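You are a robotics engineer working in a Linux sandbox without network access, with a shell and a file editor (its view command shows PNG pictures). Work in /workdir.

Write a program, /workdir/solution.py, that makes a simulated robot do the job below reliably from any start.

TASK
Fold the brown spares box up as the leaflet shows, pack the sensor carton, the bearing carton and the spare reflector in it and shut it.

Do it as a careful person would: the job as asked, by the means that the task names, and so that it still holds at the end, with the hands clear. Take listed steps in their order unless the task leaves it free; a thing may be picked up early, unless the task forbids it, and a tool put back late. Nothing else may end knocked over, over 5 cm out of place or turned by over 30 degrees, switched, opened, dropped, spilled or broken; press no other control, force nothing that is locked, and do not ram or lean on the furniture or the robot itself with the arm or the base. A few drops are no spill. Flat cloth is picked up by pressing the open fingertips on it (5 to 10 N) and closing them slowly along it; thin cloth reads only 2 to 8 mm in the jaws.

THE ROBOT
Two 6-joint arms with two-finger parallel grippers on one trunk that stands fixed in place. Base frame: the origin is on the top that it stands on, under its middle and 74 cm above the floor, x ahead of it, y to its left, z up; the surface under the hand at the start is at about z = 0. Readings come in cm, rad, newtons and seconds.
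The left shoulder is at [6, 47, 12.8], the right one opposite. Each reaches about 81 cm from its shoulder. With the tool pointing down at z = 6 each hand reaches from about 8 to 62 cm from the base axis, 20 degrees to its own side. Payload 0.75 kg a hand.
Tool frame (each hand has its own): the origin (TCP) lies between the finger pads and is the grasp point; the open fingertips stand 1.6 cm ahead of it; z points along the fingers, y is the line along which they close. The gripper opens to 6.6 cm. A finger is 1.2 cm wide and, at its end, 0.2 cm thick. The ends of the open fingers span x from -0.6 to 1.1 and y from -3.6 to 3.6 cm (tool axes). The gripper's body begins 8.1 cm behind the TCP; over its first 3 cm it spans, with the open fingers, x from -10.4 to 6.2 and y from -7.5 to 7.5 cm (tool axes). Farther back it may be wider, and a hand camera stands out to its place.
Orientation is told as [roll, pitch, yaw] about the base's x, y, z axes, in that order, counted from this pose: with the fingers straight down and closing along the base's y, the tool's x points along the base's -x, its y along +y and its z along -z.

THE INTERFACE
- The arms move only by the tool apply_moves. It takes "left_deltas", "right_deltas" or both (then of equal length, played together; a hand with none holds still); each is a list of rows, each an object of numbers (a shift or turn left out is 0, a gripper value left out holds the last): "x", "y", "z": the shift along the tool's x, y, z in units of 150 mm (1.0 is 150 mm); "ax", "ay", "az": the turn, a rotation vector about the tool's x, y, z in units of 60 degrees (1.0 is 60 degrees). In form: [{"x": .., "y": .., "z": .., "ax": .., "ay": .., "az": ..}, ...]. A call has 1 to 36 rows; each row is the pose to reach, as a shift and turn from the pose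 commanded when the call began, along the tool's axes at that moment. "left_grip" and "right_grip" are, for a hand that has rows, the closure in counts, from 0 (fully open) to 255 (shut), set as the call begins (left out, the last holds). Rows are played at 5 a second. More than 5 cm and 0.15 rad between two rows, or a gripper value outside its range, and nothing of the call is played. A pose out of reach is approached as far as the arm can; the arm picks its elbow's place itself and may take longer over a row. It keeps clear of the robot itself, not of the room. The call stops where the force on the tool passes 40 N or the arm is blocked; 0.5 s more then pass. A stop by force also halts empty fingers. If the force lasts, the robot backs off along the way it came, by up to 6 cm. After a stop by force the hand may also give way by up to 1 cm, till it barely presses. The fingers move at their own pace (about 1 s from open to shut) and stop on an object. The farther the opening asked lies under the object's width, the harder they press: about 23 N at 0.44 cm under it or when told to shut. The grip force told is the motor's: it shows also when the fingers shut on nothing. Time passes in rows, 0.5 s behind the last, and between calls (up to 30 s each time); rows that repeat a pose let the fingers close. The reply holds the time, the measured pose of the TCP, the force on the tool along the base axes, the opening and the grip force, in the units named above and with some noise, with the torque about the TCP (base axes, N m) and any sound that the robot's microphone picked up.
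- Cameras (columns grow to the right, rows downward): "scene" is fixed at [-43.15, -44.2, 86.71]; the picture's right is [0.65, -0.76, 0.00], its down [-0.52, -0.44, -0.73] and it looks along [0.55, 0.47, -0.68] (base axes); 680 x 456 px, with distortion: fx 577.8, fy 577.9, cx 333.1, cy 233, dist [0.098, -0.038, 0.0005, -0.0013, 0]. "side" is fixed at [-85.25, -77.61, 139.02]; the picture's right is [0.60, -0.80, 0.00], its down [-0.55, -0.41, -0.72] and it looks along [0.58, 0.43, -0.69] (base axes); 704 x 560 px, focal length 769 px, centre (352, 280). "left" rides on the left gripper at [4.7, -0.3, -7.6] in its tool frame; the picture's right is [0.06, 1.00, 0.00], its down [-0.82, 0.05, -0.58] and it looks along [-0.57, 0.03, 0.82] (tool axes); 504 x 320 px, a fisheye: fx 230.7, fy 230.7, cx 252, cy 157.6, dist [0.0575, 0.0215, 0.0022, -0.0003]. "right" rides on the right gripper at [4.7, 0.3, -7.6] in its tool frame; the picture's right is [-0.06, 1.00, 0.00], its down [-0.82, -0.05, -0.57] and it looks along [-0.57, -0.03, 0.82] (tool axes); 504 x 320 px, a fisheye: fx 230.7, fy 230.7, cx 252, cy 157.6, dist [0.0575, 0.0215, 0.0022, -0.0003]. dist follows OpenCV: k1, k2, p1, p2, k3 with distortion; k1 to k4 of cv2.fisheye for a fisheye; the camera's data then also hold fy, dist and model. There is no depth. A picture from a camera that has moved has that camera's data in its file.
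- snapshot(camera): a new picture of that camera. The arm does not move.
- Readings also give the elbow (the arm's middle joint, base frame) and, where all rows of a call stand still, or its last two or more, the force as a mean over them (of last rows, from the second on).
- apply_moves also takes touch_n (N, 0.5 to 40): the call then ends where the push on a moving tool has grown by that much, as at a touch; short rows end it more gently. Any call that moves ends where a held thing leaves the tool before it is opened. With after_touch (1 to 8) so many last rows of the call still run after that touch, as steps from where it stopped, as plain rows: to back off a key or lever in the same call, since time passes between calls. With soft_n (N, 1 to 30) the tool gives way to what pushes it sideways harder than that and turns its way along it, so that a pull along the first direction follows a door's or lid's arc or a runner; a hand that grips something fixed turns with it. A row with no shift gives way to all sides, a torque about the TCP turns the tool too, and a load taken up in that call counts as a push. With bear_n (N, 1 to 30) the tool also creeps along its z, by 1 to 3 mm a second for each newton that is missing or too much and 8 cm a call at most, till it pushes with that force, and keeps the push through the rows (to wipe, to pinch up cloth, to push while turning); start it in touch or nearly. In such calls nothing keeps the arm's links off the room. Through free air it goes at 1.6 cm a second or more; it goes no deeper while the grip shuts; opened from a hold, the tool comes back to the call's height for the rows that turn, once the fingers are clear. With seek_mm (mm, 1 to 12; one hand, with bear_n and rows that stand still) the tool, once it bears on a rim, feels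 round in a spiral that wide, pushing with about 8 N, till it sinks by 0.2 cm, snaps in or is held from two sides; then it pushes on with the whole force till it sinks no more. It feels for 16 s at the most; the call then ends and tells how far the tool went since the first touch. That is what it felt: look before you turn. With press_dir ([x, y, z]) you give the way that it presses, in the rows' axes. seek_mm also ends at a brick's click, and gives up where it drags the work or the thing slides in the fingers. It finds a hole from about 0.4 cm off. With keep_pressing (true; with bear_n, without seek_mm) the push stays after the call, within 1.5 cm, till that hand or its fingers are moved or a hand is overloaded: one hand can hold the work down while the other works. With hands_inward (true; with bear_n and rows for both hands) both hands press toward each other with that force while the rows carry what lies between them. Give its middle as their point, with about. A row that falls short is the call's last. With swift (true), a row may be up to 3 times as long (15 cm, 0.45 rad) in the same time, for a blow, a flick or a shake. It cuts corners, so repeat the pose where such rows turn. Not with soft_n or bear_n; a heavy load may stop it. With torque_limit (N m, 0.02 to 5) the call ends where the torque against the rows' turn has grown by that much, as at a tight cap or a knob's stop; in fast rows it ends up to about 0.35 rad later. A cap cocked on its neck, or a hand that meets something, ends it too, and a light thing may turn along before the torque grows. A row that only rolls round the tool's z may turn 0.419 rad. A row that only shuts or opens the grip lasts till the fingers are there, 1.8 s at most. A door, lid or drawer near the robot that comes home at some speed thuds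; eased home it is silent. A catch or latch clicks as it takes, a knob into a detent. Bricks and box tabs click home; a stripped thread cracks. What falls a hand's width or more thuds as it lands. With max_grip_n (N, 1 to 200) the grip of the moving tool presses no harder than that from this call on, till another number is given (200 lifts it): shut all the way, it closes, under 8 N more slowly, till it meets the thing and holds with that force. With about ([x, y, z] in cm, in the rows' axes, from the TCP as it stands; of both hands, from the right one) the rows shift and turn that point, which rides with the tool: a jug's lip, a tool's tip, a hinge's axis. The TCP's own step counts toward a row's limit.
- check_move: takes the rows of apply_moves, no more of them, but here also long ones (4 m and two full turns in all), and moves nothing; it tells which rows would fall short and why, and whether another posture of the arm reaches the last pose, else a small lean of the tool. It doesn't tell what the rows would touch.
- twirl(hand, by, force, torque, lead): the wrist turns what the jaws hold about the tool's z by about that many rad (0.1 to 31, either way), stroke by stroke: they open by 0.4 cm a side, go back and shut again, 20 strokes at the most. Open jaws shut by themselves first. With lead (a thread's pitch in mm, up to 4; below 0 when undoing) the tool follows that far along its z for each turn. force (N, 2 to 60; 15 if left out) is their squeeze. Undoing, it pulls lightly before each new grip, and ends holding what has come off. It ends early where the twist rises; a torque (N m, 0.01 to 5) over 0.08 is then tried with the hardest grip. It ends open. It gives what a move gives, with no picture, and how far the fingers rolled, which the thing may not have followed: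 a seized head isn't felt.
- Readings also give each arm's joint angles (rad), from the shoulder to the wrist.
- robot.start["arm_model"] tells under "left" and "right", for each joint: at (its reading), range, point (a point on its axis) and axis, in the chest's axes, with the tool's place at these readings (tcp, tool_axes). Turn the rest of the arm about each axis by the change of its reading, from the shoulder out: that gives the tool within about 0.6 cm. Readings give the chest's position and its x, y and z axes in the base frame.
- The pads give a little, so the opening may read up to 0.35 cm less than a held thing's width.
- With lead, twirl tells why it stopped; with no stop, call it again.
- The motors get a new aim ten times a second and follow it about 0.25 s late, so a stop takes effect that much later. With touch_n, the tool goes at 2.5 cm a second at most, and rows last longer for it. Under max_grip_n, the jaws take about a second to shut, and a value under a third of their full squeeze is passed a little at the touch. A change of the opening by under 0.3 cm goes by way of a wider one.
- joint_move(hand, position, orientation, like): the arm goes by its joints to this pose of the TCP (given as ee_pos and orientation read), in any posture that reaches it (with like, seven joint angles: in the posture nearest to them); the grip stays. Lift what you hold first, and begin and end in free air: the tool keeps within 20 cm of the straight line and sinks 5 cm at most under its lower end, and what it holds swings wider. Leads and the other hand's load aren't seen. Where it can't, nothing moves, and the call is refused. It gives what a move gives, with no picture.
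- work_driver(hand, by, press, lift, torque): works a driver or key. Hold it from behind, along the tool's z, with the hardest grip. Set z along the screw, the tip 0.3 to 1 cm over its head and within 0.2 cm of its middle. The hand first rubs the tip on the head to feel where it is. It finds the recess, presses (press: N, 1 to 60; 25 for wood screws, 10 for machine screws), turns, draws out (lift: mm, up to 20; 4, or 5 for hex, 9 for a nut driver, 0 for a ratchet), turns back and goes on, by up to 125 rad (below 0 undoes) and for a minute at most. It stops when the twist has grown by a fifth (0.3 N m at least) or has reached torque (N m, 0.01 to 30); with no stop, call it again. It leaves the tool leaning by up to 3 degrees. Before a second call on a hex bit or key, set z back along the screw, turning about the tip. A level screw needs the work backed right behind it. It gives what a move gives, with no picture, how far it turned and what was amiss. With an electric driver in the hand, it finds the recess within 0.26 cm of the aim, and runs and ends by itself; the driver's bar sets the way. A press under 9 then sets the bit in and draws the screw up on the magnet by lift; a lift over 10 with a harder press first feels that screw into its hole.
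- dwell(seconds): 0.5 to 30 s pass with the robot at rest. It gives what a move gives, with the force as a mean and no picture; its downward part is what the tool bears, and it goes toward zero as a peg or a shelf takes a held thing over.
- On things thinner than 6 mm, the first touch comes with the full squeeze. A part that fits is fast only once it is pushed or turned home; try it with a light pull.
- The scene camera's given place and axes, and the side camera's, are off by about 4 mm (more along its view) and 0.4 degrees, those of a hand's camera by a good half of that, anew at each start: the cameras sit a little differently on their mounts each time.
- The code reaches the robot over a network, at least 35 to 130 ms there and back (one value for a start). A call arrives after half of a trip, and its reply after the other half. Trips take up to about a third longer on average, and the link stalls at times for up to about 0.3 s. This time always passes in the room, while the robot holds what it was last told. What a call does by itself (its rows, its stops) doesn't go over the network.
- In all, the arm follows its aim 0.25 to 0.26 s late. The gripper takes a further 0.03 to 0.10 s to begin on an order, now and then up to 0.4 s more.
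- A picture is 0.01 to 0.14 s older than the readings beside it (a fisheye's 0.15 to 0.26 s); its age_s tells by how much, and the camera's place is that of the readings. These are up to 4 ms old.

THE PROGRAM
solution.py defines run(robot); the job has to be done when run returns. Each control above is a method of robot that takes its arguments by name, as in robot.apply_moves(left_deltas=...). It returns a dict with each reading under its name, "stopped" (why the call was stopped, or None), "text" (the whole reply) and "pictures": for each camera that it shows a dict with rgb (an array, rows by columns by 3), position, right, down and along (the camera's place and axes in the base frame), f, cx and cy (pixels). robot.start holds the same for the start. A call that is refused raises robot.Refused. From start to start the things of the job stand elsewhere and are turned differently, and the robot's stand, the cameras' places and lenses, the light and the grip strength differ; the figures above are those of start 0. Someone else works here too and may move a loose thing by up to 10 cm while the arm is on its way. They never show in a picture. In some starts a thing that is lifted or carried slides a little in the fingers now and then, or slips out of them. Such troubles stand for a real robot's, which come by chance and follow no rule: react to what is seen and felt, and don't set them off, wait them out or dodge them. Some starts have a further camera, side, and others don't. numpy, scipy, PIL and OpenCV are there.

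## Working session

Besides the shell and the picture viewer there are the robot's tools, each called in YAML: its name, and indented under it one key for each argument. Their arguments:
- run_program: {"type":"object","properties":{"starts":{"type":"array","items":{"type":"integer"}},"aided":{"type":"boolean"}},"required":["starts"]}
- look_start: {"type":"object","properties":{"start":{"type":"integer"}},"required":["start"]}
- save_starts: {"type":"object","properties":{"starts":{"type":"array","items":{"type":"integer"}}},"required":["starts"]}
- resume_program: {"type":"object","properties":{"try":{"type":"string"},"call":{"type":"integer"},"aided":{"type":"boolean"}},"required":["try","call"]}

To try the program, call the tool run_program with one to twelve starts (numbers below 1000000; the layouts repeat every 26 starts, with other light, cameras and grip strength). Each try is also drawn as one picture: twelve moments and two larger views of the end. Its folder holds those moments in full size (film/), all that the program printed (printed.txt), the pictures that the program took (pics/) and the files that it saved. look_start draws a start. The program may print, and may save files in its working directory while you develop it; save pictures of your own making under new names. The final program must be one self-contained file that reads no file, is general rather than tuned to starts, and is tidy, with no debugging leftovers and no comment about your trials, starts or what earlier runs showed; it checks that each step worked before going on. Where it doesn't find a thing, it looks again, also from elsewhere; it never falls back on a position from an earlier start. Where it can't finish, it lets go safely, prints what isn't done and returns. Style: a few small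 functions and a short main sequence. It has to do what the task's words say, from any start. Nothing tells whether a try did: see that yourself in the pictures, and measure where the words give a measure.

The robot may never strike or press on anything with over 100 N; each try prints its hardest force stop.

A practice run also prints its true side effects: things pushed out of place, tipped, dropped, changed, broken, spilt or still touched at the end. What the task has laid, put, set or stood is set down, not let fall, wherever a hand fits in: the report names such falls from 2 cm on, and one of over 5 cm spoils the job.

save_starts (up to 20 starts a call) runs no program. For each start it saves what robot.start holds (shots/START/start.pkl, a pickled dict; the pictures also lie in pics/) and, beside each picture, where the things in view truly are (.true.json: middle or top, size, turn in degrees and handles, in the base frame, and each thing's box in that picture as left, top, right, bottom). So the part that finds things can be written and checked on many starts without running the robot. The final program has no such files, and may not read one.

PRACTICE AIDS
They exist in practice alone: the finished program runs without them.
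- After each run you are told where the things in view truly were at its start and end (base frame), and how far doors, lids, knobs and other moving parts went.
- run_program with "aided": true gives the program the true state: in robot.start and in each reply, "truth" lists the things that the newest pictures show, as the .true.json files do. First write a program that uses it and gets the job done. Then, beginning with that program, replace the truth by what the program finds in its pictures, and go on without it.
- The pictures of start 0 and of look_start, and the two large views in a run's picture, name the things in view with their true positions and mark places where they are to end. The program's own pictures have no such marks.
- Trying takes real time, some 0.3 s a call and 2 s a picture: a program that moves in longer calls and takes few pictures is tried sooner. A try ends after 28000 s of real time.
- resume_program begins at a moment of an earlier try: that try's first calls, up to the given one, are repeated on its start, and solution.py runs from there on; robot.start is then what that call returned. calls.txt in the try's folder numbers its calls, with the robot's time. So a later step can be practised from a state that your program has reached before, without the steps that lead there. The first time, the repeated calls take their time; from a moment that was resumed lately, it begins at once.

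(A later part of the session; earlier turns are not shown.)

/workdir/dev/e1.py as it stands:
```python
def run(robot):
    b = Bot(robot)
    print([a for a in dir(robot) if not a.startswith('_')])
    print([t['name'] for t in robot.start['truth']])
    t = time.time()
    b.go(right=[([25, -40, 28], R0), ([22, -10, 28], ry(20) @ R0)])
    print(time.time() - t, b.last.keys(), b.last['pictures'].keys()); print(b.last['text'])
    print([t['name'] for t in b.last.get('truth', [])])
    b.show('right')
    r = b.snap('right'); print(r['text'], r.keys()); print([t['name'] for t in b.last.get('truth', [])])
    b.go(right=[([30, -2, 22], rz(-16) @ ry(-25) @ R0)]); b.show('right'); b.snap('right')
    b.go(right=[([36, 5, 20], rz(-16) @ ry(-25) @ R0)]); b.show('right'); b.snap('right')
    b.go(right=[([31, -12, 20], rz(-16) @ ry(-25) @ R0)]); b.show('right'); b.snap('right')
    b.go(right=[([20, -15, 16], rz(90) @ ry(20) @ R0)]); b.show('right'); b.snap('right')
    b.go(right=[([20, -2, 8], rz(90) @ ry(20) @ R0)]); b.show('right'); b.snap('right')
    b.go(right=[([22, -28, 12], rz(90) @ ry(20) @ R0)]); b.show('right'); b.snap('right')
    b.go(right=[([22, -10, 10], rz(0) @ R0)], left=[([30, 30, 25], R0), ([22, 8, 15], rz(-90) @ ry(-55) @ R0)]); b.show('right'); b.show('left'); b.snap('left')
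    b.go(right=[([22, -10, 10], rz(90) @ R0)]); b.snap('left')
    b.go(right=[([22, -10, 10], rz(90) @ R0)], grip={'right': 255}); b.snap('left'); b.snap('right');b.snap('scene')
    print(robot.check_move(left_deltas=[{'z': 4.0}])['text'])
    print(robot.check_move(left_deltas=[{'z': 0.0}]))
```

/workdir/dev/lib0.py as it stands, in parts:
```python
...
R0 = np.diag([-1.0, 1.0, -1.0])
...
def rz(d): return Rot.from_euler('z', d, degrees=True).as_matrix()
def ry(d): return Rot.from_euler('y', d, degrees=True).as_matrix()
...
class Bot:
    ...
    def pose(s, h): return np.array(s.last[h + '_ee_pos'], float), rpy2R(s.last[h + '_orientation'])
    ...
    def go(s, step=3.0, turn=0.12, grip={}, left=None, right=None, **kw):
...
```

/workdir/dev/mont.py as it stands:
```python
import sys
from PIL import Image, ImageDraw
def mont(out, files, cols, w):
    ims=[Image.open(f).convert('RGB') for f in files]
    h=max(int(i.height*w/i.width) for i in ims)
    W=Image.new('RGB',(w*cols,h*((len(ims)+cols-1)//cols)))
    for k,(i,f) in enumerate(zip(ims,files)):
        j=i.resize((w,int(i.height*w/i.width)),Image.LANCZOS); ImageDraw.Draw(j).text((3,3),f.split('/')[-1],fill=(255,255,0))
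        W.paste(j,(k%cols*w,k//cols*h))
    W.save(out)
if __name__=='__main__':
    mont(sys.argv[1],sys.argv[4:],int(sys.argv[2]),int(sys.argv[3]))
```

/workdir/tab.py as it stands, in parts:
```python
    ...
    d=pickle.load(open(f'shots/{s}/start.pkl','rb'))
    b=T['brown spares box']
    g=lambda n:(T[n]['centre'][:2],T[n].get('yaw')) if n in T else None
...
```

View /workdir/pics/m.png

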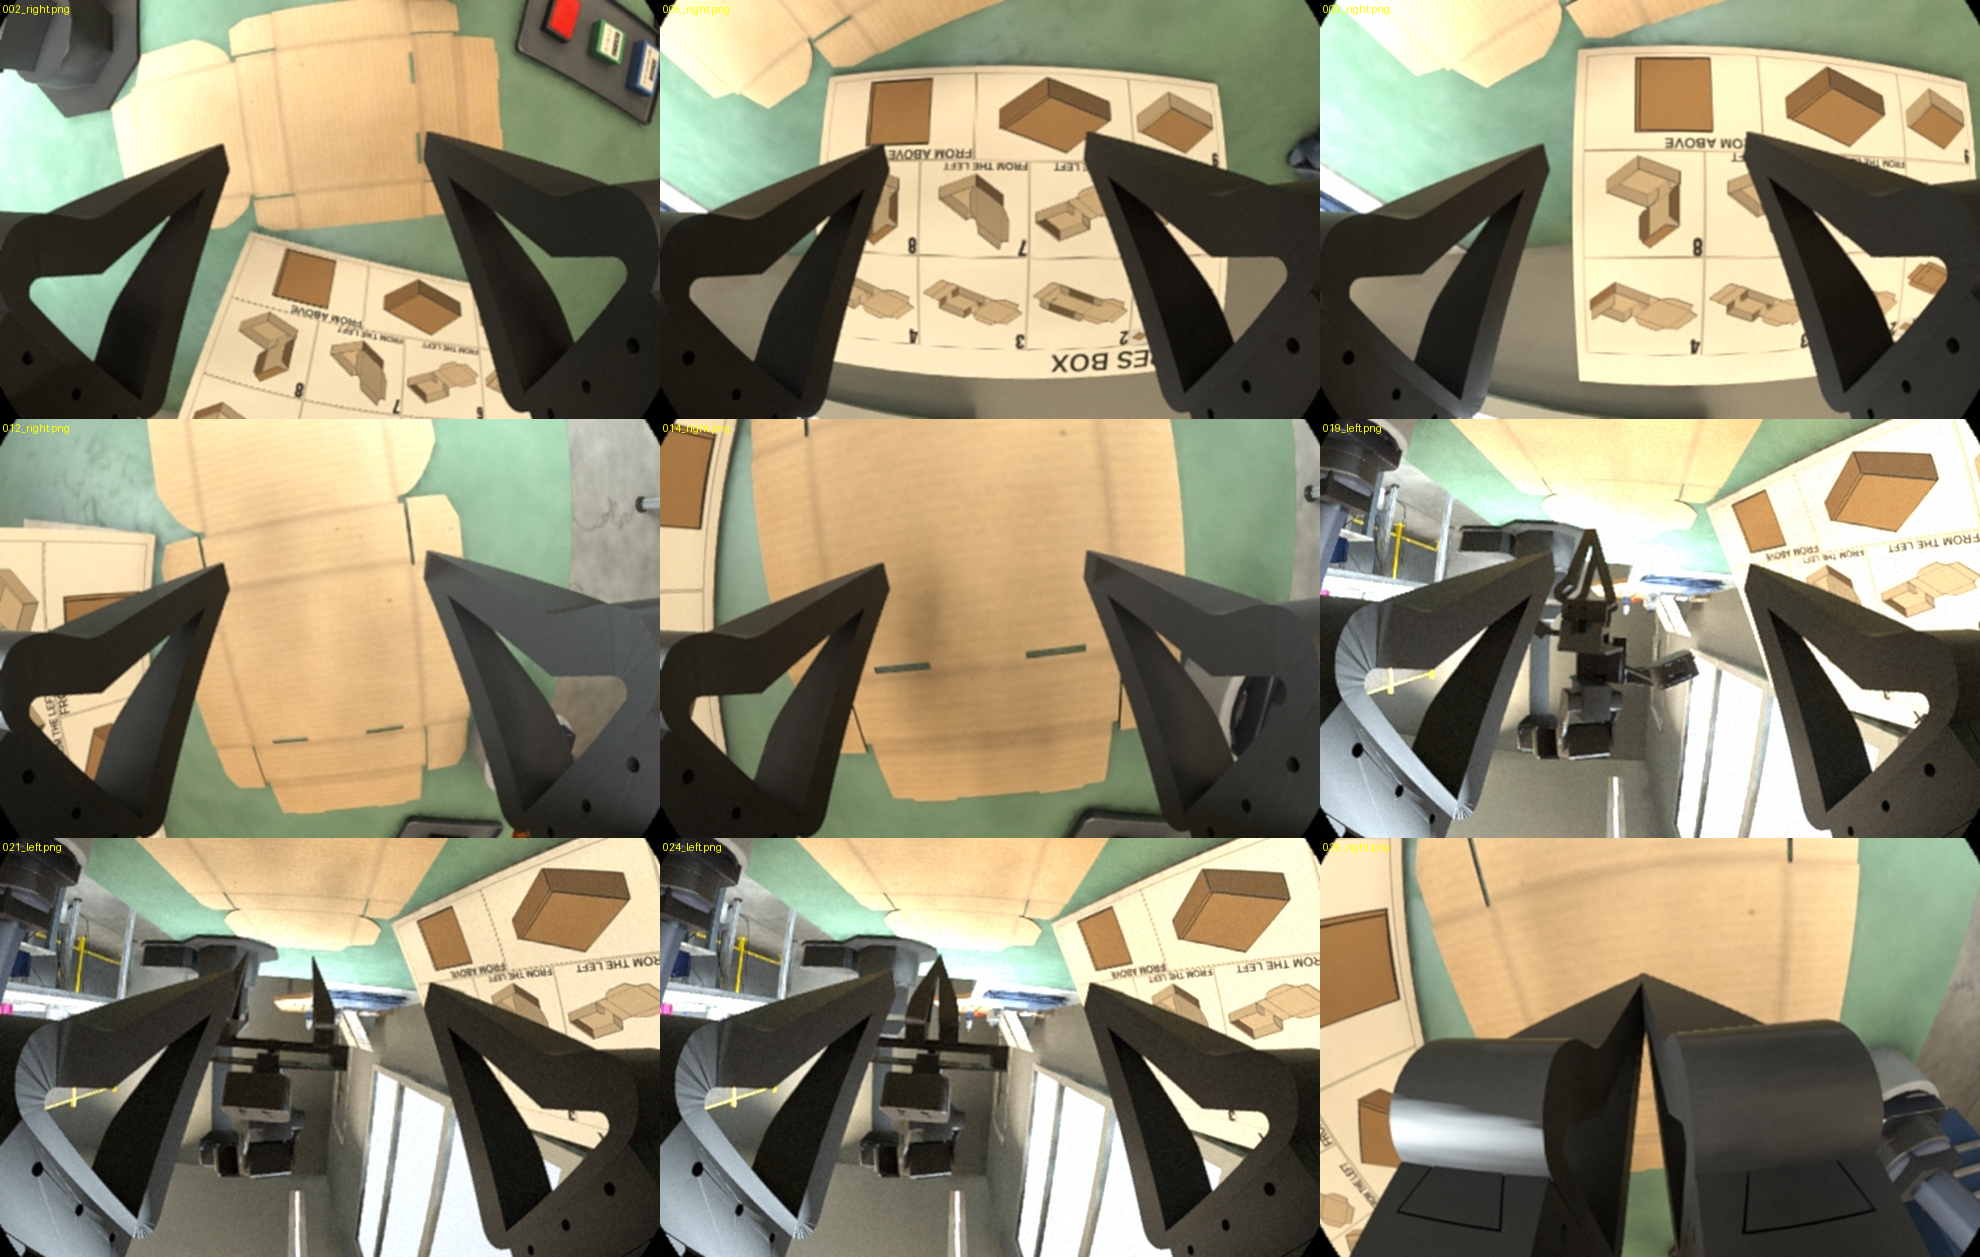

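```bash
cd /workdir; cat > dev/cam.py <<'E'
import numpy as np, cv2, json, glob, pickle
def project(c, P):
    P = np.asarray(P, float) - c['position']
    x, y, z = P @ np.array(c['right']), P @ np.array(c['down']), P @ np.array(c['along'])
    d = c.get('dist')
    if c.get('model') == 'fisheye':
        r = np.hypot(x, y) + 1e-9; t = np.arctan2(r, z); t2 = t * t
        k = t * (1 + t2 * (d[0] + t2 * (d[1] + t2 * (d[2] + t2 * d[3])))) / r
        u, v = x * k, y * k
    else:
        u, v = x / z, y / z
        if d is not None:
            r2 = u * u + v * v; k = 1 + r2 * (d[0] + r2 * (d[1] + r2 * d[4]))
            u, v = u * k + 2 * d[2] * u * v + d[3] * (r2 + 2 * u * u), v * k + d[2] * (r2 + 2 * v * v) + 2 * d[3] * u * v
    return np.stack([c['cx'] + c['f'] * u, c['cy'] + c.get('fy', c['f']) * v], -1)
def truth(s):
    T = {}
    for f in glob.glob(f'/workdir/shots/{s}/pics/*.true.json'):
        for t in json.load(open(f))['things']: T[t['name']] = t
    return T
def start(s): return pickle.load(open(f'/workdir/shots/{s}/start.pkl', 'rb'))
E
cat > dev/stack.py <<'E'
from cam import *
# leaflet
sift=cv2.SIFT_create()
ref=cv2.resize(start(1)['pictures']['scene']['rgb'],None,fx=1,fy=1)
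src=np.float32([[197,94],[374,49],[406,181],[245,243]]); dst=np.float32([[0,0],[1260,0],[1260,890],[0,890]])
ref=cv2.warpPerspective(ref,cv2.getPerspectiveTransform(src,dst),(1260,890),flags=cv2.INTER_CUBIC)
S=[]
g=lambda i:cv2.cvtColor(i,cv2.COLOR_RGB2GRAY)
for s in range(26):
    T=truth(s); c=start(s)['pictures']['scene']; L=T['leaflet']; a=np.radians(L['yaw'])
    u=np.array([np.cos(a),np.sin(a),0]); v=np.array([-np.sin(a),np.cos(a),0]); m=np.array(L['centre'])*[1,1,0]
    X,Y=np.meshgrid(np.linspace(-21,21,1260),np.linspace(1,0,890))
    P=m+X[...,None]*u+(-9.6+13.5*Y[...,None])*v+Y[...,None]*np.array([0,0,26.5])
    uv=project(c,P).astype(np.float32); im=cv2.remap(c['rgb'],uv[...,0],uv[...,1],cv2.INTER_LANCZOS4)
    k1,d1=sift.detectAndCompute(g(ref),None);k2,d2=sift.detectAndCompute(g(im),None)
    mm=[a for a,b in cv2.BFMatcher().knnMatch(d2,d1,k=2) if a.distance<.75*b.distance]
    if len(mm)<30: continue
    H,_=cv2.findHomography(np.float32([k2[a.queryIdx].pt for a in mm]),np.float32([k1[a.trainIdx].pt for a in mm]),cv2.RANSAC,3)
    im=cv2.warpPerspective(im,H,(1260,890)).astype(np.float32); im=im/np.percentile(im.reshape(-1,3),85,axis=0)*235
    S.append(im)
M=np.percentile(S,60,axis=0).astype(np.float32); M=M+1.2*(M-cv2.GaussianBlur(M,(0,0),4))
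cv2.imwrite('/workdir/pics/leaf.png',M.clip(0,255)[...,::-1])
S=[]
for s in range(26):
    T=truth(s); c=start(s)['pictures']['scene']; L=T['brown spares box']; a=np.radians(L['yaw'])
    u=np.array([np.cos(a),np.sin(a),0]); v=np.array([-np.sin(a),np.cos(a),0]); m=np.array(L['centre'])*[1,1,0]+[0,0,.3]
    Y,X=np.meshgrid(np.arange(-22,35,1/30),np.arange(-16,16,1/30))
    uv=project(c,m+X[...,None]*u+Y[...,None]*v).astype(np.float32); im=cv2.remap(c['rgb'],uv[...,0],uv[...,1],cv2.INTER_LANCZOS4).astype(np.float32)
    f=((im[...,0]-im[...,1])/(im.sum(2)+1)); f=np.clip(f,-.04,.04); mask=(cv2.erode((im.max(2)-im.min(2)>22).astype(np.uint8),np.ones((15,15))))
    if s==0: f0=f; H=np.eye(3,dtype=np.float32)
    else:
        try: _,H=cv2.findTransformECC(f0,f,np.eye(3,dtype=np.float32),cv2.MOTION_HOMOGRAPHY,(3,60,1e-5),mask,21)
        except Exception as e: continue
    im=cv2.warpPerspective(im,H,f.shape[::-1],flags=cv2.WARP_INVERSE_MAP+1); mask=cv2.warpPerspective(mask,H,f.shape[::-1],flags=cv2.WARP_INVERSE_MAP)
    im=im/np.median(im[250:400,500:800].reshape(-1,3),0)*[210,175,120]; im[mask==0]=np.nan; S.append(im.astype(np.float16))
S=np.array(S); M=np.nan_to_num(np.nansum(S,0,dtype=np.float32)/(~np.isnan(S)).sum(0)).astype(np.float32); M=(M+1.0*(M-cv2.GaussianBlur(M,(0,0),6))).clip(0,255).astype(np.uint8)
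for y in range(-22,35,2):
    cv2.putText(M,str(y),((y+22)*30-8,12),0,.4,(255,255,255))
    for x in range(-16,16,1):
        for yy in (y,y+1): cv2.circle(M,((yy+22)*30,(x+16)*30),1,(0,0,255),-1)
for x in range(-14,16,2): cv2.putText(M,str(x),(2,(x+16)*30+4),0,.4,(255,255,255))
cv2.imwrite('/workdir/pics/blank.png',M[...,::-1])
E
cd dev; python3 stack.py
```

```text
[ WARN:0@12.495] global loadsave.cpp:1063 imwrite_ Unsupported depth image for selected encoder is fallbacked to CV_8U.
/workdir/dev/stack.py:36: RuntimeWarning: invalid value encountered in divide
  S=np.array(S); M=np.nan_to_num(np.nansum(S,0,dtype=np.float32)/(~np.isnan(S)).sum(0)).astype(np.float32); M=(M+1.0*(M-cv2.GaussianBlur(M,(0,0),6))).clip(0,255).astype(np.uint8)
```

View /workdir/pics/leaf.png

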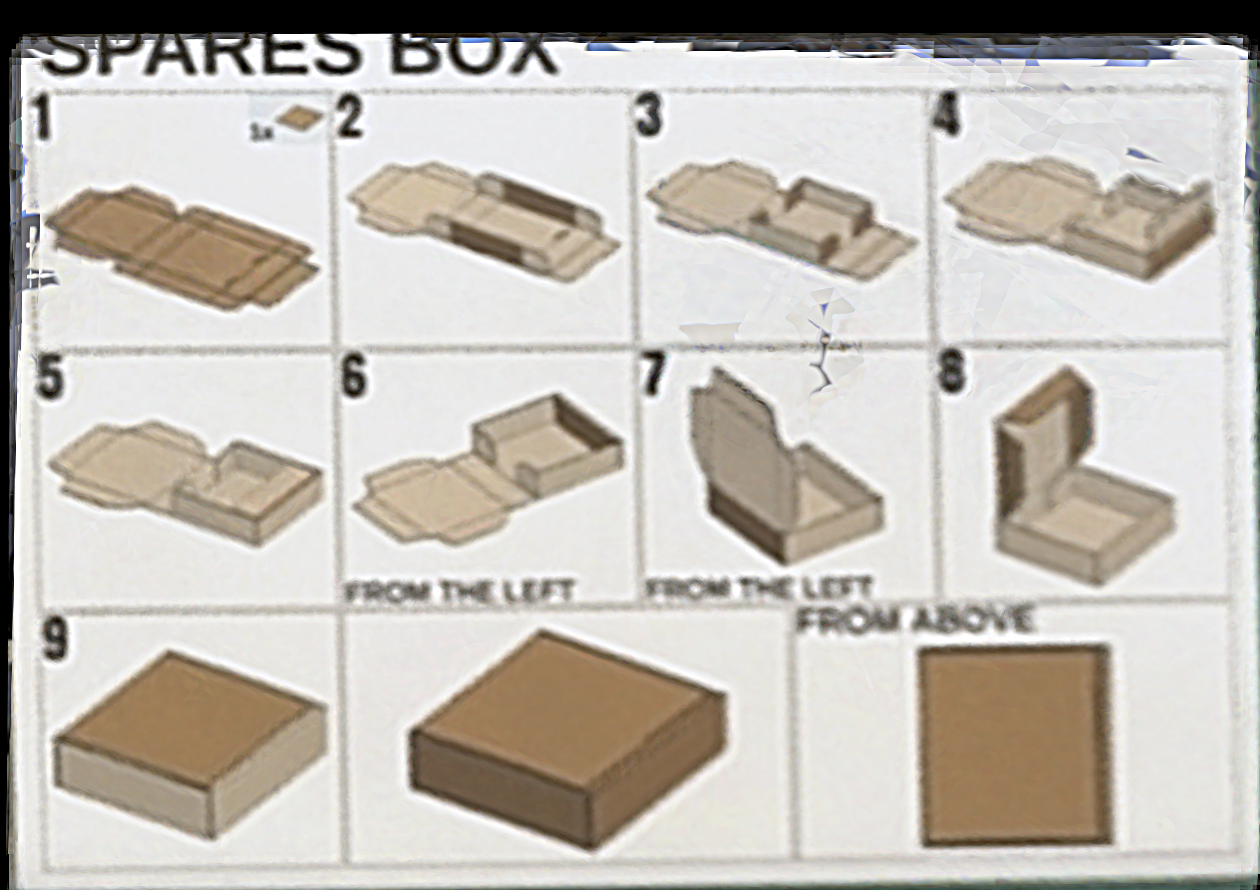

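View /workdir/pics/blank.png

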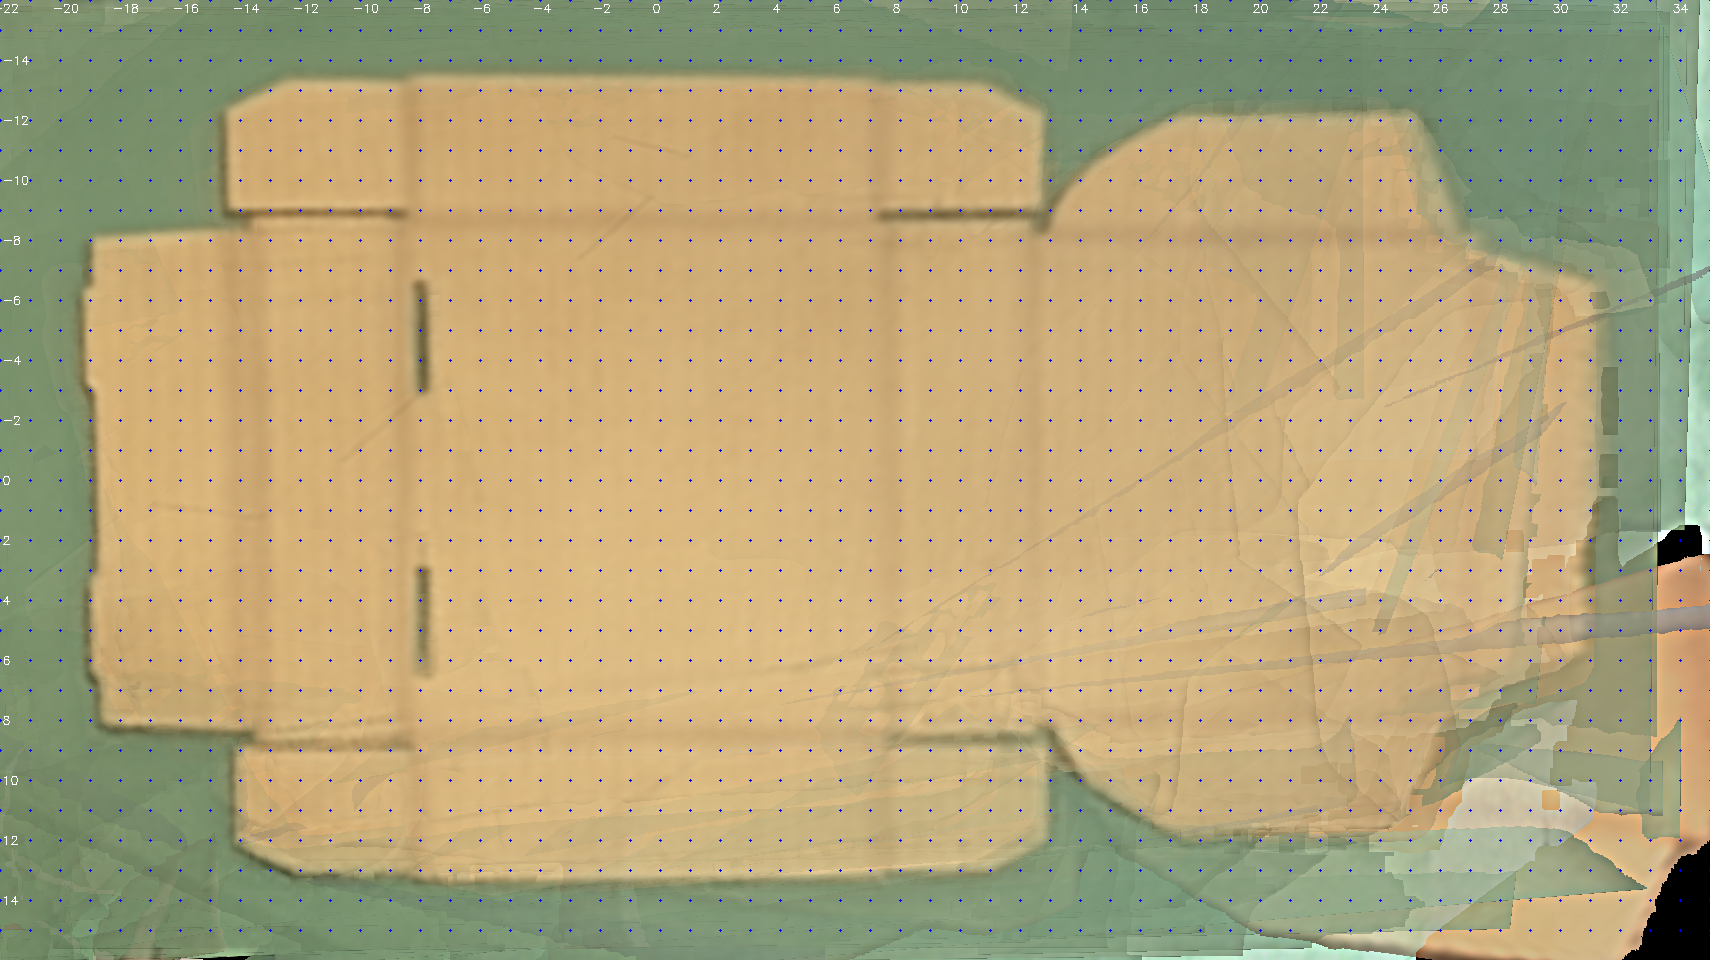

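```bash
cd /workdir
cat > dev/kin.py <<'E'
SHOULDER = {'left': np.array([6.0, 47.0, 12.8]), 'right': np.array([6.0, -47.0, 12.8])}
UPPER, BEND, FORE, HAND = np.hypot(6, 30), np.arctan2(6, 30), 30.0, 19.97
def Rz(a): c, s = np.cos(a), np.sin(a); return np.array([[c, -s, 0], [s, c, 0], [0, 0, 1.0]])
def Ry(a): c, s = np.cos(a), np.sin(a); return np.array([[c, 0, s], [0, 1.0, 0], [-s, 0, c]])
def fk(h, q):
    A = Rz(q[0]); F = A @ Ry(q[1] + q[2]); R = F @ Rz(q[3]) @ Ry(q[4]) @ Rz(q[5])
    return SHOULDER[h] + UPPER * (A @ Ry(q[1] + BEND))[:, 2] + FORE * F[:, 2] + HAND * R[:, 2], R
def ik(h, p, R):
    w = p - HAND * R[:, 2] - SHOULDER[h]; r = np.hypot(w[0], w[1]); d = np.linalg.norm(w)
    if d > UPPER + FORE - 0.05: return None
    e = np.arccos(np.clip((d * d - UPPER ** 2 - FORE ** 2) / (2 * UPPER * FORE), -1, 1))
    q0 = np.arctan2(w[1], w[0]); q1 = np.arctan2(r, w[2]) - np.arctan2(FORE * np.sin(e), UPPER + FORE * np.cos(e)) - BEND; q2 = e + BEND
    M = (Rz(q0) @ Ry(q1 + q2)).T @ R
    return np.array([q0, q1, q2, np.arctan2(M[1, 2], M[0, 2]), np.arccos(np.clip(M[2, 2], -1, 1)), np.arctan2(M[2, 1], -M[2, 0])])
def joints(rep, h):
    q = np.delete(np.array(rep[h + '_joint angles'], float), 2)
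    return q * [-1, 1, 1, -1, 1, -1] if h == 'left' else q
SH = {'left side': 'S+', 'right side': 'S-', 'left front ear': 'FE+', 'right front ear': 'FE-', 'left back ear': 'BE+', 'right back ear': 'BE-', 'front wall': 'FW', 'wall top': 'WT', 'inner wall': 'IW', 'back wall': 'BW', 'lid': 'LID', 'left lid wing': 'W+', 'right lid wing': 'W-', 'lid flap': 'FL'}
def state(rep):
    T = {t['name']: t for t in rep.get('truth', [])}; b = T.get('brown spares box')
    s = '' if b is None else f"box {b['centre']} {(b['yaw'] + 360) % 360 - 180:.0f} tilt {b['tilt']} "
    s += ' '.join(f"{v}={T['brown spares box ' + k]['now']:.0f}" for k, v in SH.items() if 'brown spares box ' + k in T and abs(T['brown spares box ' + k]['now']) > 0)
    return s + ''.join(f' [{k}: {v}]' for k, v in rep.items() if 'sound' in k or 'heard' in k or 'micro' in k)
def boxpose(rep):
    b = [t for t in rep['truth'] if t['name'] == 'brown spares box'][0]
    return np.array([b['centre'][0], b['centre'][1], 0]), rz(b['yaw'] + 180)
E
cat > dev/e2.py <<'E'
def run(robot):
    b = Bot(robot); c, B = boxpose(robot.start)
    def T(p, R, off=(0.25, 0, 1.6)):
        R = B @ R @ R0
        return c + B @ np.array(p, float) - R @ np.array(off), R
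    def log(h, tag='', off=(0.25, 0, 1.6)):
        p, R = b.pose(h); cp, cR = b.cmd[h]
        print(tag, h[0], 'tip', B.T @ (p + R @ off - c), 'err', B.T @ (p - cp), 'F', np.round(B.T @ b.last[h + '_force']), 'dq', np.round(1000 * (joints(b.last, h) - ik(h, cp, cR))), state(b.last))
    L = rz(-90) @ ry(-45)
    b.go(left=[([28, 25, 20], rz(-50) @ R0), T([0, 5, 4], L)], right=[T([8, -15, 15], rz(90)), T([15.5, -3, 3], rz(90))], grip={'left': 255, 'right': 255})
    log('left'); log('right')
    for z in (1.5, 1, 0.5, 0, -0.5, -1):
        b.go(left=[T([0, 5, z], L)], right=[T([15.5, -3, max(z, -0.5)], rz(90))], step=0.5); log('left'); log('right')
    for x in (14.5, 14, 13.5, 13, 12.5, 12):
        b.go(right=[T([x, -3, -0.2], rz(90))], step=0.5); log('right')
    b.r.snapshot(camera='right'); b.r.snapshot(camera='left')
    for a in range(10, 130, 10):
        r = np.radians(a)
        b.go(right=[T([8.65 + 4.8 * np.cos(r) - 1.4, -3, 4.5 * np.sin(r)], rz(90))], step=0.5); log('right', a)
        if a in (30, 60, 90): b.r.snapshot(camera='left')
    b.go(right=[T([8, -3, 12], rz(90))], step=1); log('right')
    b.last = robot.dwell(seconds=5); log('right')
    print(b.last['text'])
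E
cat dev/lib0.py dev/kin.py dev/e2.py > solution.py
```

```text
(no output)
```

run_program:
  starts: [0]
  aided: true

```text
start 0: the program ran to its end; ended at 36 s after 32 calls; force stops 0; side effects: spares box is still touched; picture: runs/004_start0/film.png
truly, at the start (base frame, cm): brown spares box middle [19.5, -9.6, 0.2], turned -175.0 degrees; sensor carton middle [10.7, 32.7, 1.5], turned -14.0 degrees; brown spares box inside top [19.5, -9.7, 0.3], turned -175.0 degrees; bearing carton middle [8.3, 25.0, 1.4], turned -14.0 degrees; spare reflector middle [5.9, 17.4, 1.3], turned -21.0 degrees; orange wiper middle [35.2, 45.7, 1.9], its own corners [[25.3, 43.6, 2.6], [26.5, 51.3, 0.1], [45.1, 55.6, 0.1], [32.3, 41.2, 1.0]], 28% lying open; brown spares box lid flap middle [22.2, -39.7, 0.2], turned to 0.0 degrees (shut 90.0, open 0.0); brown spares box left lid wing middle [31.4, -29.5, 0.2], turned to 0.0 degrees (shut 90.0, open 0.0); blue t-shirt middle [57.2, 47.6, 4.6], its own corners (two of the hem, then the upper outer ends) [[47.3, 51.9, 0.2], [50.5, 50.0, 0.1], [47.5, 43.6, 3.1], [47.5, 45.1, 0.4]], the middle of its top edge [63.0, 45.4, 7.9], 13% lying open; brown spares box lid middle [21.3, -30.1, 0.2], turned to 0.0 degrees (shut 90.0, open 0.0); brown spares box left back ear middle [31.4, -19.0, 0.2], turned to 0.0 degrees (shut 90.0, open 0.0); brown spares box right lid wing middle [11.4, -31.3, 0.2], turned to 0.0 degrees (shut 90.0, open 0.0); brown spares box back wall middle [20.4, -20.1, 0.2], turned to -0.0 degrees (shut 90.0, open 0.0); spares tray middle [8.3, 25.0, 0.7], turned -17.0 degrees; brown spares box left side middle [30.5, -8.6, 0.2], turned to 0.0 degrees (shut 90.0, open 0.0); leaflet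 middle [48.7, -5.2, 13.3], turned -106.0 degrees
truly, at the end (base frame, cm): brown spares box middle [18.9, -9.5, 0.2], turned -177.0 degrees; sensor carton middle [10.7, 32.7, 1.5], turned -14.0 degrees; brown spares box inside top [19.0, -9.7, 0.3], turned -177.0 degrees; bearing carton middle [8.3, 25.0, 1.4], turned -14.0 degrees; spare reflector middle [5.9, 17.4, 1.3], turned -21.0 degrees; brown spares box front wall middle [18.4, 1.0, 0.2], turned to 0.0 degrees (shut 90.0, open 0.0); brown spares box wall top middle [18.3, 3.8, 0.2], turned to -0.0 degrees (shut 90.0, open 0.0); brown spares box inner wall middle [18.1, 6.5, 0.2], turned to -0.0 degrees (shut 90.0, open 0.0); brown spares box left front ear middle [29.4, 1.8, 0.2], turned to 0.0 degrees (shut 90.0, open 0.0); brown spares box left side middle [30.0, -9.0, 0.2], turned to 1.3 degrees (shut 90.0, open 0.0); brown spares box right front ear middle [7.4, 0.6, 0.2], turned to 0.0 degrees (shut 90.0, open 0.0); brown spares box right side middle [7.9, -10.1, 0.2], turned to 0.0 degrees (shut 90.0, open 0.0); brown spares box left back ear middle [30.5, -19.5, 0.2], turned to 0.0 degrees (shut 90.0, open 0.0); brown spares box back wall middle [19.5, -20.1, 0.2], turned to 0.0 degrees (shut 90.0, open 0.0); brown spares box right back ear middle [8.5, -20.6, 0.2], turned to 0.0 degrees (shut 90.0, open 0.0); brown spares box left lid wing middle [30.1, -29.9, 0.2], turned to 0.0 degrees (shut 90.0, open 0.0)
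truly, parts that move: brown spares box lid flap turns from 90 (shut) to 0 (open) degrees: 0 at the start, 0 to 0 on the way, 0 at the end; brown spares box left lid wing turns from 90 (shut) to 0 (open) degrees: 0 at the start, 0 to 0 on the way, 0 at the end; brown spares box lid turns from 90 (shut) to 0 (open) degrees: 0 at the start, 0 to 0 on the way, -0 at the end; brown spares box left back ear turns from 90 (shut) to 0 (open) degrees: 0 at the start, 0 to 0 on the way, 0 at the end; brown spares box right lid wing turns from 90 (shut) to 0 (open) degrees: 0 at the start, 0 to 0 on the way, 0 at the end; brown spares box back wall turns from 90 (shut) to 0 (open) degrees: -0 at the start, -0 to -0 on the way, 0 at the end; brown spares box left side turns from 90 (shut) to 0 (open) degrees: 0 at the start, 0 to 1.4 on the way, 1.3 at the end; brown spares box front wall turns from 90 (shut) to 0 (open) degrees: -0 at the start, -0 to -0 on the way, 0 at the end
.  -6. -19.  -2.   4.] box [18.9, -9.5, 0.2] 3 tilt 0 S+=1
30 r tip [11.75 -3.36  1.3 ] err [ 0.34 -0.33 -0.96] F [ 3.  3. -2.] dq [ -2.  26.  -4. -19.  -3.   3.] box [18.9, -9.5, 0.2] 3 tilt 0 S+=1
40 r tip [11.31 -3.38  1.87] err [ 0.38 -0.35 -1.03] F [ 3.  2. -1.] dq [ -4.  27.  -3. -19.  -7.   1.] box [18.9, -9.5, 0.2] 3 tilt 0 S+=1
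50 r tip [10.69 -3.43  2.55] err [ 0.35 -0.39 -0.91] F [ 3.  2. -1.] dq [ -4.  24.  -2. -19.  -3.   3.] box [18.9, -9.5, 0.2] 3 tilt 0 S+=1
60 r tip [10.07 -3.32  2.89] err [ 0.41 -0.29 -1.02] F [ 2.  3. -1.] dq [ -5.  27.  -6. -19.  -3.   1.] box [18.9, -9.5, 0.2] 3 tilt 0 S+=1
70 r tip [ 9.43 -3.31  3.39] err [ 0.53 -0.27 -0.85] F [ 2.  2. -1.] dq [ -6.  27.  -9. -19.  -2.   1.] box [18.9, -9.5, 0.2] 3 tilt 0 S+=1
80 r tip [ 8.64 -3.38  3.58] err [ 0.55 -0.34 -0.86] F [ 2.  2. -1.] dq [ -8.  26.  -9. -19.  -0.  -2.] box [18.9, -9.5, 0.2] 3 tilt 0 S+=1
90 r tip [ 7.71 -3.41  3.67] err [ 0.46 -0.37 -0.84] F [ 1.  3. -1.] dq [ -7.  24.  -6. -19.   1.   0.] box [18.9, -9.5, 0.2] 3 tilt 0 S+=1
100 r tip [ 6.81 -3.31  3.53] err [ 0.39 -0.27 -0.91] F [ 3.  3. -1.] dq [ -5.  26.  -5. -19.   0.   3.] box [18.9, -9.5, 0.2] 3 tilt 0 S+=1
110 r tip [ 6.32 -3.45  3.46] err [ 0.71 -0.41 -0.78] F [ 4.  2. -1.] dq [-12.  24.  -8. -19.  -1.   7.] box [18.9, -9.5, 0.2] 3 tilt 0 S+=1
120 r tip [ 5.84 -3.56  3.38] err [ 0.99 -0.53 -0.52] F [4. 3. 1.] dq [-21.  19. -10. -19.   1.   9.] box [18.9, -9.5, 0.2] 3 tilt 0 S+=1
 r tip [ 7.81 -3.48 10.71] err [-0.19 -0.42 -1.3 ] F [ 1.  1. -1.] dq [  6.  18.  18. -17.  -5.  10.] box [18.9, -9.5, 0.2] 3 tilt 0 S+=1
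 r tip [ 7.89 -3.43 10.91] err [-0.1  -0.38 -1.1 ] F [ 1.  1. -1.] dq [  5.  17.  14. -17.  -5.  10.] box [18.9, -9.5, 0.2] 3 tilt 0 S+=1
time_s: 35.8
left_ee_pos: [19.13, -4.26, 1.44]
left_orientation: [0.026, -0.806, -1.515]
left_force: [-1.1, 0.2, 9.6]
left_mean force: [-0.64, 0.7, 10.0]
left_torque: [-0.04, 0.0, -0.05]
left_opening: 0.0
left_grasp_force: 17.5
left_joint angles: [1.26, 0.447, 0.0, 1.946, 1.855, 0.164, -2.037]
left_elbow: [11.6, 29.51, 37.29]
right_ee_pos: [27.64, -12.03, 12.5]
right_orientation: [0.002, 0.032, 1.658]
right_force: [0.6, 1.3, -0.8]
right_mean force: [-0.07, 0.45, -1.28]
right_torque: [0.02, -0.02, -0.05]
right_opening: 0.0
right_grasp_force: 18.0
right_joint angles: [1.025, 0.236, 0.0, 1.609, -0.017, 1.323, -0.628]
right_elbow: [12.58, -36.1, 40.61]
chest position: [0.01, -0.01, 12.81]
chest axes: [[1.0, 0.0, 0.0001], [0.0, 1.0, 0.0], [-0.0001, 0.0, 1.0]]
```

```bash
cd /workdir; head -23 runs/004_start0/printed.txt; P=runs/004_start0; ls $P/pics $P/film; python3 dev/mont.py pics/m.png 3 600 $P/pics/01[45]*.png $P/film/06*.png
```

```text
 l tip [0.23 5.57 3.23] err [ 0.23  0.54 -0.75] F [-1.  2.  1.] dq [  5.   6.  10.  57.   1. -47.] box [19.5, -9.6, 0.2] 5 tilt 0 
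 r tip [15.51 -3.77  2.76] err [ 0.01 -0.75 -0.24] F [-2. -3.  1.] dq [ -7.  -3.  16. -14.   1.  -2.] box [19.5, -9.6, 0.2] 5 tilt 0 
 l tip [0.37 5.07 1.38] err [ 0.36  0.06 -0.11] F [ 1. -0.  1.] dq [  5.   4.  -5.  64.  -3. -51.] box [19.5, -9.6, 0.2] 5 tilt 0 
 r tip [15.71 -3.1   1.78] err [ 0.18 -0.09  0.28] F [-2.  0.  3.] dq [  2.  -4.  -5. -16.   4.   2.] box [19.5, -9.6, 0.2] 5 tilt 0 
 l tip [0.37 5.08 0.83] err [ 0.36  0.07 -0.16] F [0. 0. 1.] dq [  5.   4.  -4.  40.  -5. -26.] box [19.5, -9.6, 0.2] 5 tilt 0 
 r tip [15.82 -2.93  1.39] err [0.29 0.07 0.39] F [-2.  0.  4.] dq [  4.  -3. -10. -17.   4.   2.] box [19.5, -9.6, 0.2] 5 tilt 0 
 l tip [0.39 5.15 0.21] err [ 0.37  0.14 -0.28] F [0. 0. 2.] dq [  5.   6.  -4.  45.  -8. -33.] box [19.5, -9.6, 0.2] 5 tilt 0 
 r tip [15.8  -2.89  0.93] err [0.27 0.12 0.43] F [-1.  1.  4.] dq [  4.  -4. -10. -17.   3.   2.] box [19.5, -9.6, 0.2] 5 tilt 0 
 l tip [0.43 5.   0.15] err [0.41 0.   0.15] F [1. 1. 3.] dq [  5.  -0.  -4.  46. -10. -34.] box [19.5, -9.6, 0.2] 5 tilt 0 
 r tip [15.79 -2.84  0.41] err [0.25 0.17 0.41] F [-2.  1.  4.] dq [  5.  -3. -12. -17.   2.   2.] box [19.5, -9.6, 0.2] 5 tilt 0 
 l tip [0.41 4.86 0.14] err [ 0.4  -0.13  0.63] F [-1.  2.  9.] dq [  5. -10.  -7.  54.  -7. -45.] box [19.5, -9.6, 0.2] 5 tilt 0 
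 r tip [15.8  -2.77  0.07] err [0.27 0.24 0.57] F [-1. -0. 11.] dq [  5.  -2. -14. -17.  10.   2.] box [19.5, -9.6, 0.2] 5 tilt 0 
 l tip [0.42 4.58 0.13] err [ 0.41 -0.4   1.11] F [-0.  2. 12.] dq [  5. -17. -12.  50.  -4. -42.] box [19.5, -9.6, 0.2] 5 tilt 0 
 r tip [15.8  -2.77  0.07] err [0.27 0.24 0.57] F [-1. -1. 10.] dq [  5.  -2. -14. -17.   8.   2.] box [19.5, -9.6, 0.2] 5 tilt 0 
 r tip [15.71 -2.79  0.07] err [1.17 0.19 0.27] F [6. 6. 6.] dq [-11.  11. -26. -17.  -9.   3.] box [19.5, -9.6, 0.2] 5 tilt 0 
 r tip [15.45 -3.02  0.07] err [ 1.41 -0.03  0.27] F [7. 5. 6.] dq [-15.  10. -26. -21.  -9.   2.] box [19.5, -9.6, 0.2] 5 tilt 0 
 r tip [15.1  -3.19  0.07] err [ 1.55 -0.19  0.27] F [8. 4. 6.] dq [-20.   9. -26. -23.  -6.   1.] box [19.5, -9.6, 0.2] 5 tilt 0 
 r tip [14.7  -3.28  0.05] err [ 1.65 -0.29  0.25] F [7. 4. 6.] dq [-22.  10. -26. -24.  -4.   2.] box [19.5, -9.6, 0.2] 5 tilt 0 
 r tip [14.25 -3.39  0.08] err [ 1.71 -0.39  0.28] F [8. 3. 6.] dq [-23.  10. -26. -26.  -4.   4.] box [19.5, -9.6, 0.2] 5 tilt 0 
 r tip [13.81 -3.48  0.06] err [ 1.76 -0.48  0.26] F [8. 3. 6.] dq [-25.   7. -21. -26.  -7.   2.] box [19.5, -9.6, 0.2] 5 tilt 0 
10 r tip [13.1  -3.76  0.12] err [ 1.1  -0.73 -0.66] F [ 6.  3. -1.] dq [-20.  21.  -7. -24.  -9.   4.] box [19.1, -9.5, 0.2] 4 tilt 0 
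20 r tip [12.12 -3.42  0.55] err [ 0.36 -0.38 -1.  ] F [ 2.  2. -1.] dq [ -5.  27.  -6. -19.  -2.   4.] box [18.9, -9.5, 0.2] 3 tilt 0 S+=1
30 r tip [11.75 -3.36  1.3 ] err [ 0.34 -0.33 -0.96] F [ 3.  3. -2.] dq [ -2.  26.  -4. -19.  -3.   3.] box [18.9, -9.5, 0.2] 3 tilt 0 S+=1
runs/004_start0/film:
00_0s.png
01_7s.png
02_7s.png
03_12s.png
04_17s.png
05_17s.png
06_23s.png
07_23s.png
08_30s.png
09_36s.png
10_36s.png
11_36s.png

runs/004_start0/pics:
000_left.json
000_left.png
000_right.json
000_right.png
000_scene.json
000_scene.png
000_side.json
000_side.png
016_right.json
016_right.png
017_left.json
017_left.png
022_left.json
022_left.png
026_left.json
026_left.png
031_left.json
031_left.pngTraceback (most recent call last):
  File "/workdir/dev/mont.py", line 12, in <module>
    mont(sys.argv[1],sys.argv[4:],int(sys.argv[2]),int(sys.argv[3]))
    ~~~~^^^^^^^^^^^^^^^^^^^^^^^^^^^^^^^^^^^^^^^^^^^^^^^^^^^^^^^^^^^^
  File "/workdir/dev/mont.py", line 4, in mont
    ims=[Image.open(f).convert('RGB') for f in files]
         ~~~~~~~~~~^^^
    fp = builtins.open(filename, "rb")
FileNotFoundError: [Errno 2] No such file or directory: 'runs/004_start0/pics/01[45]*.png'
```

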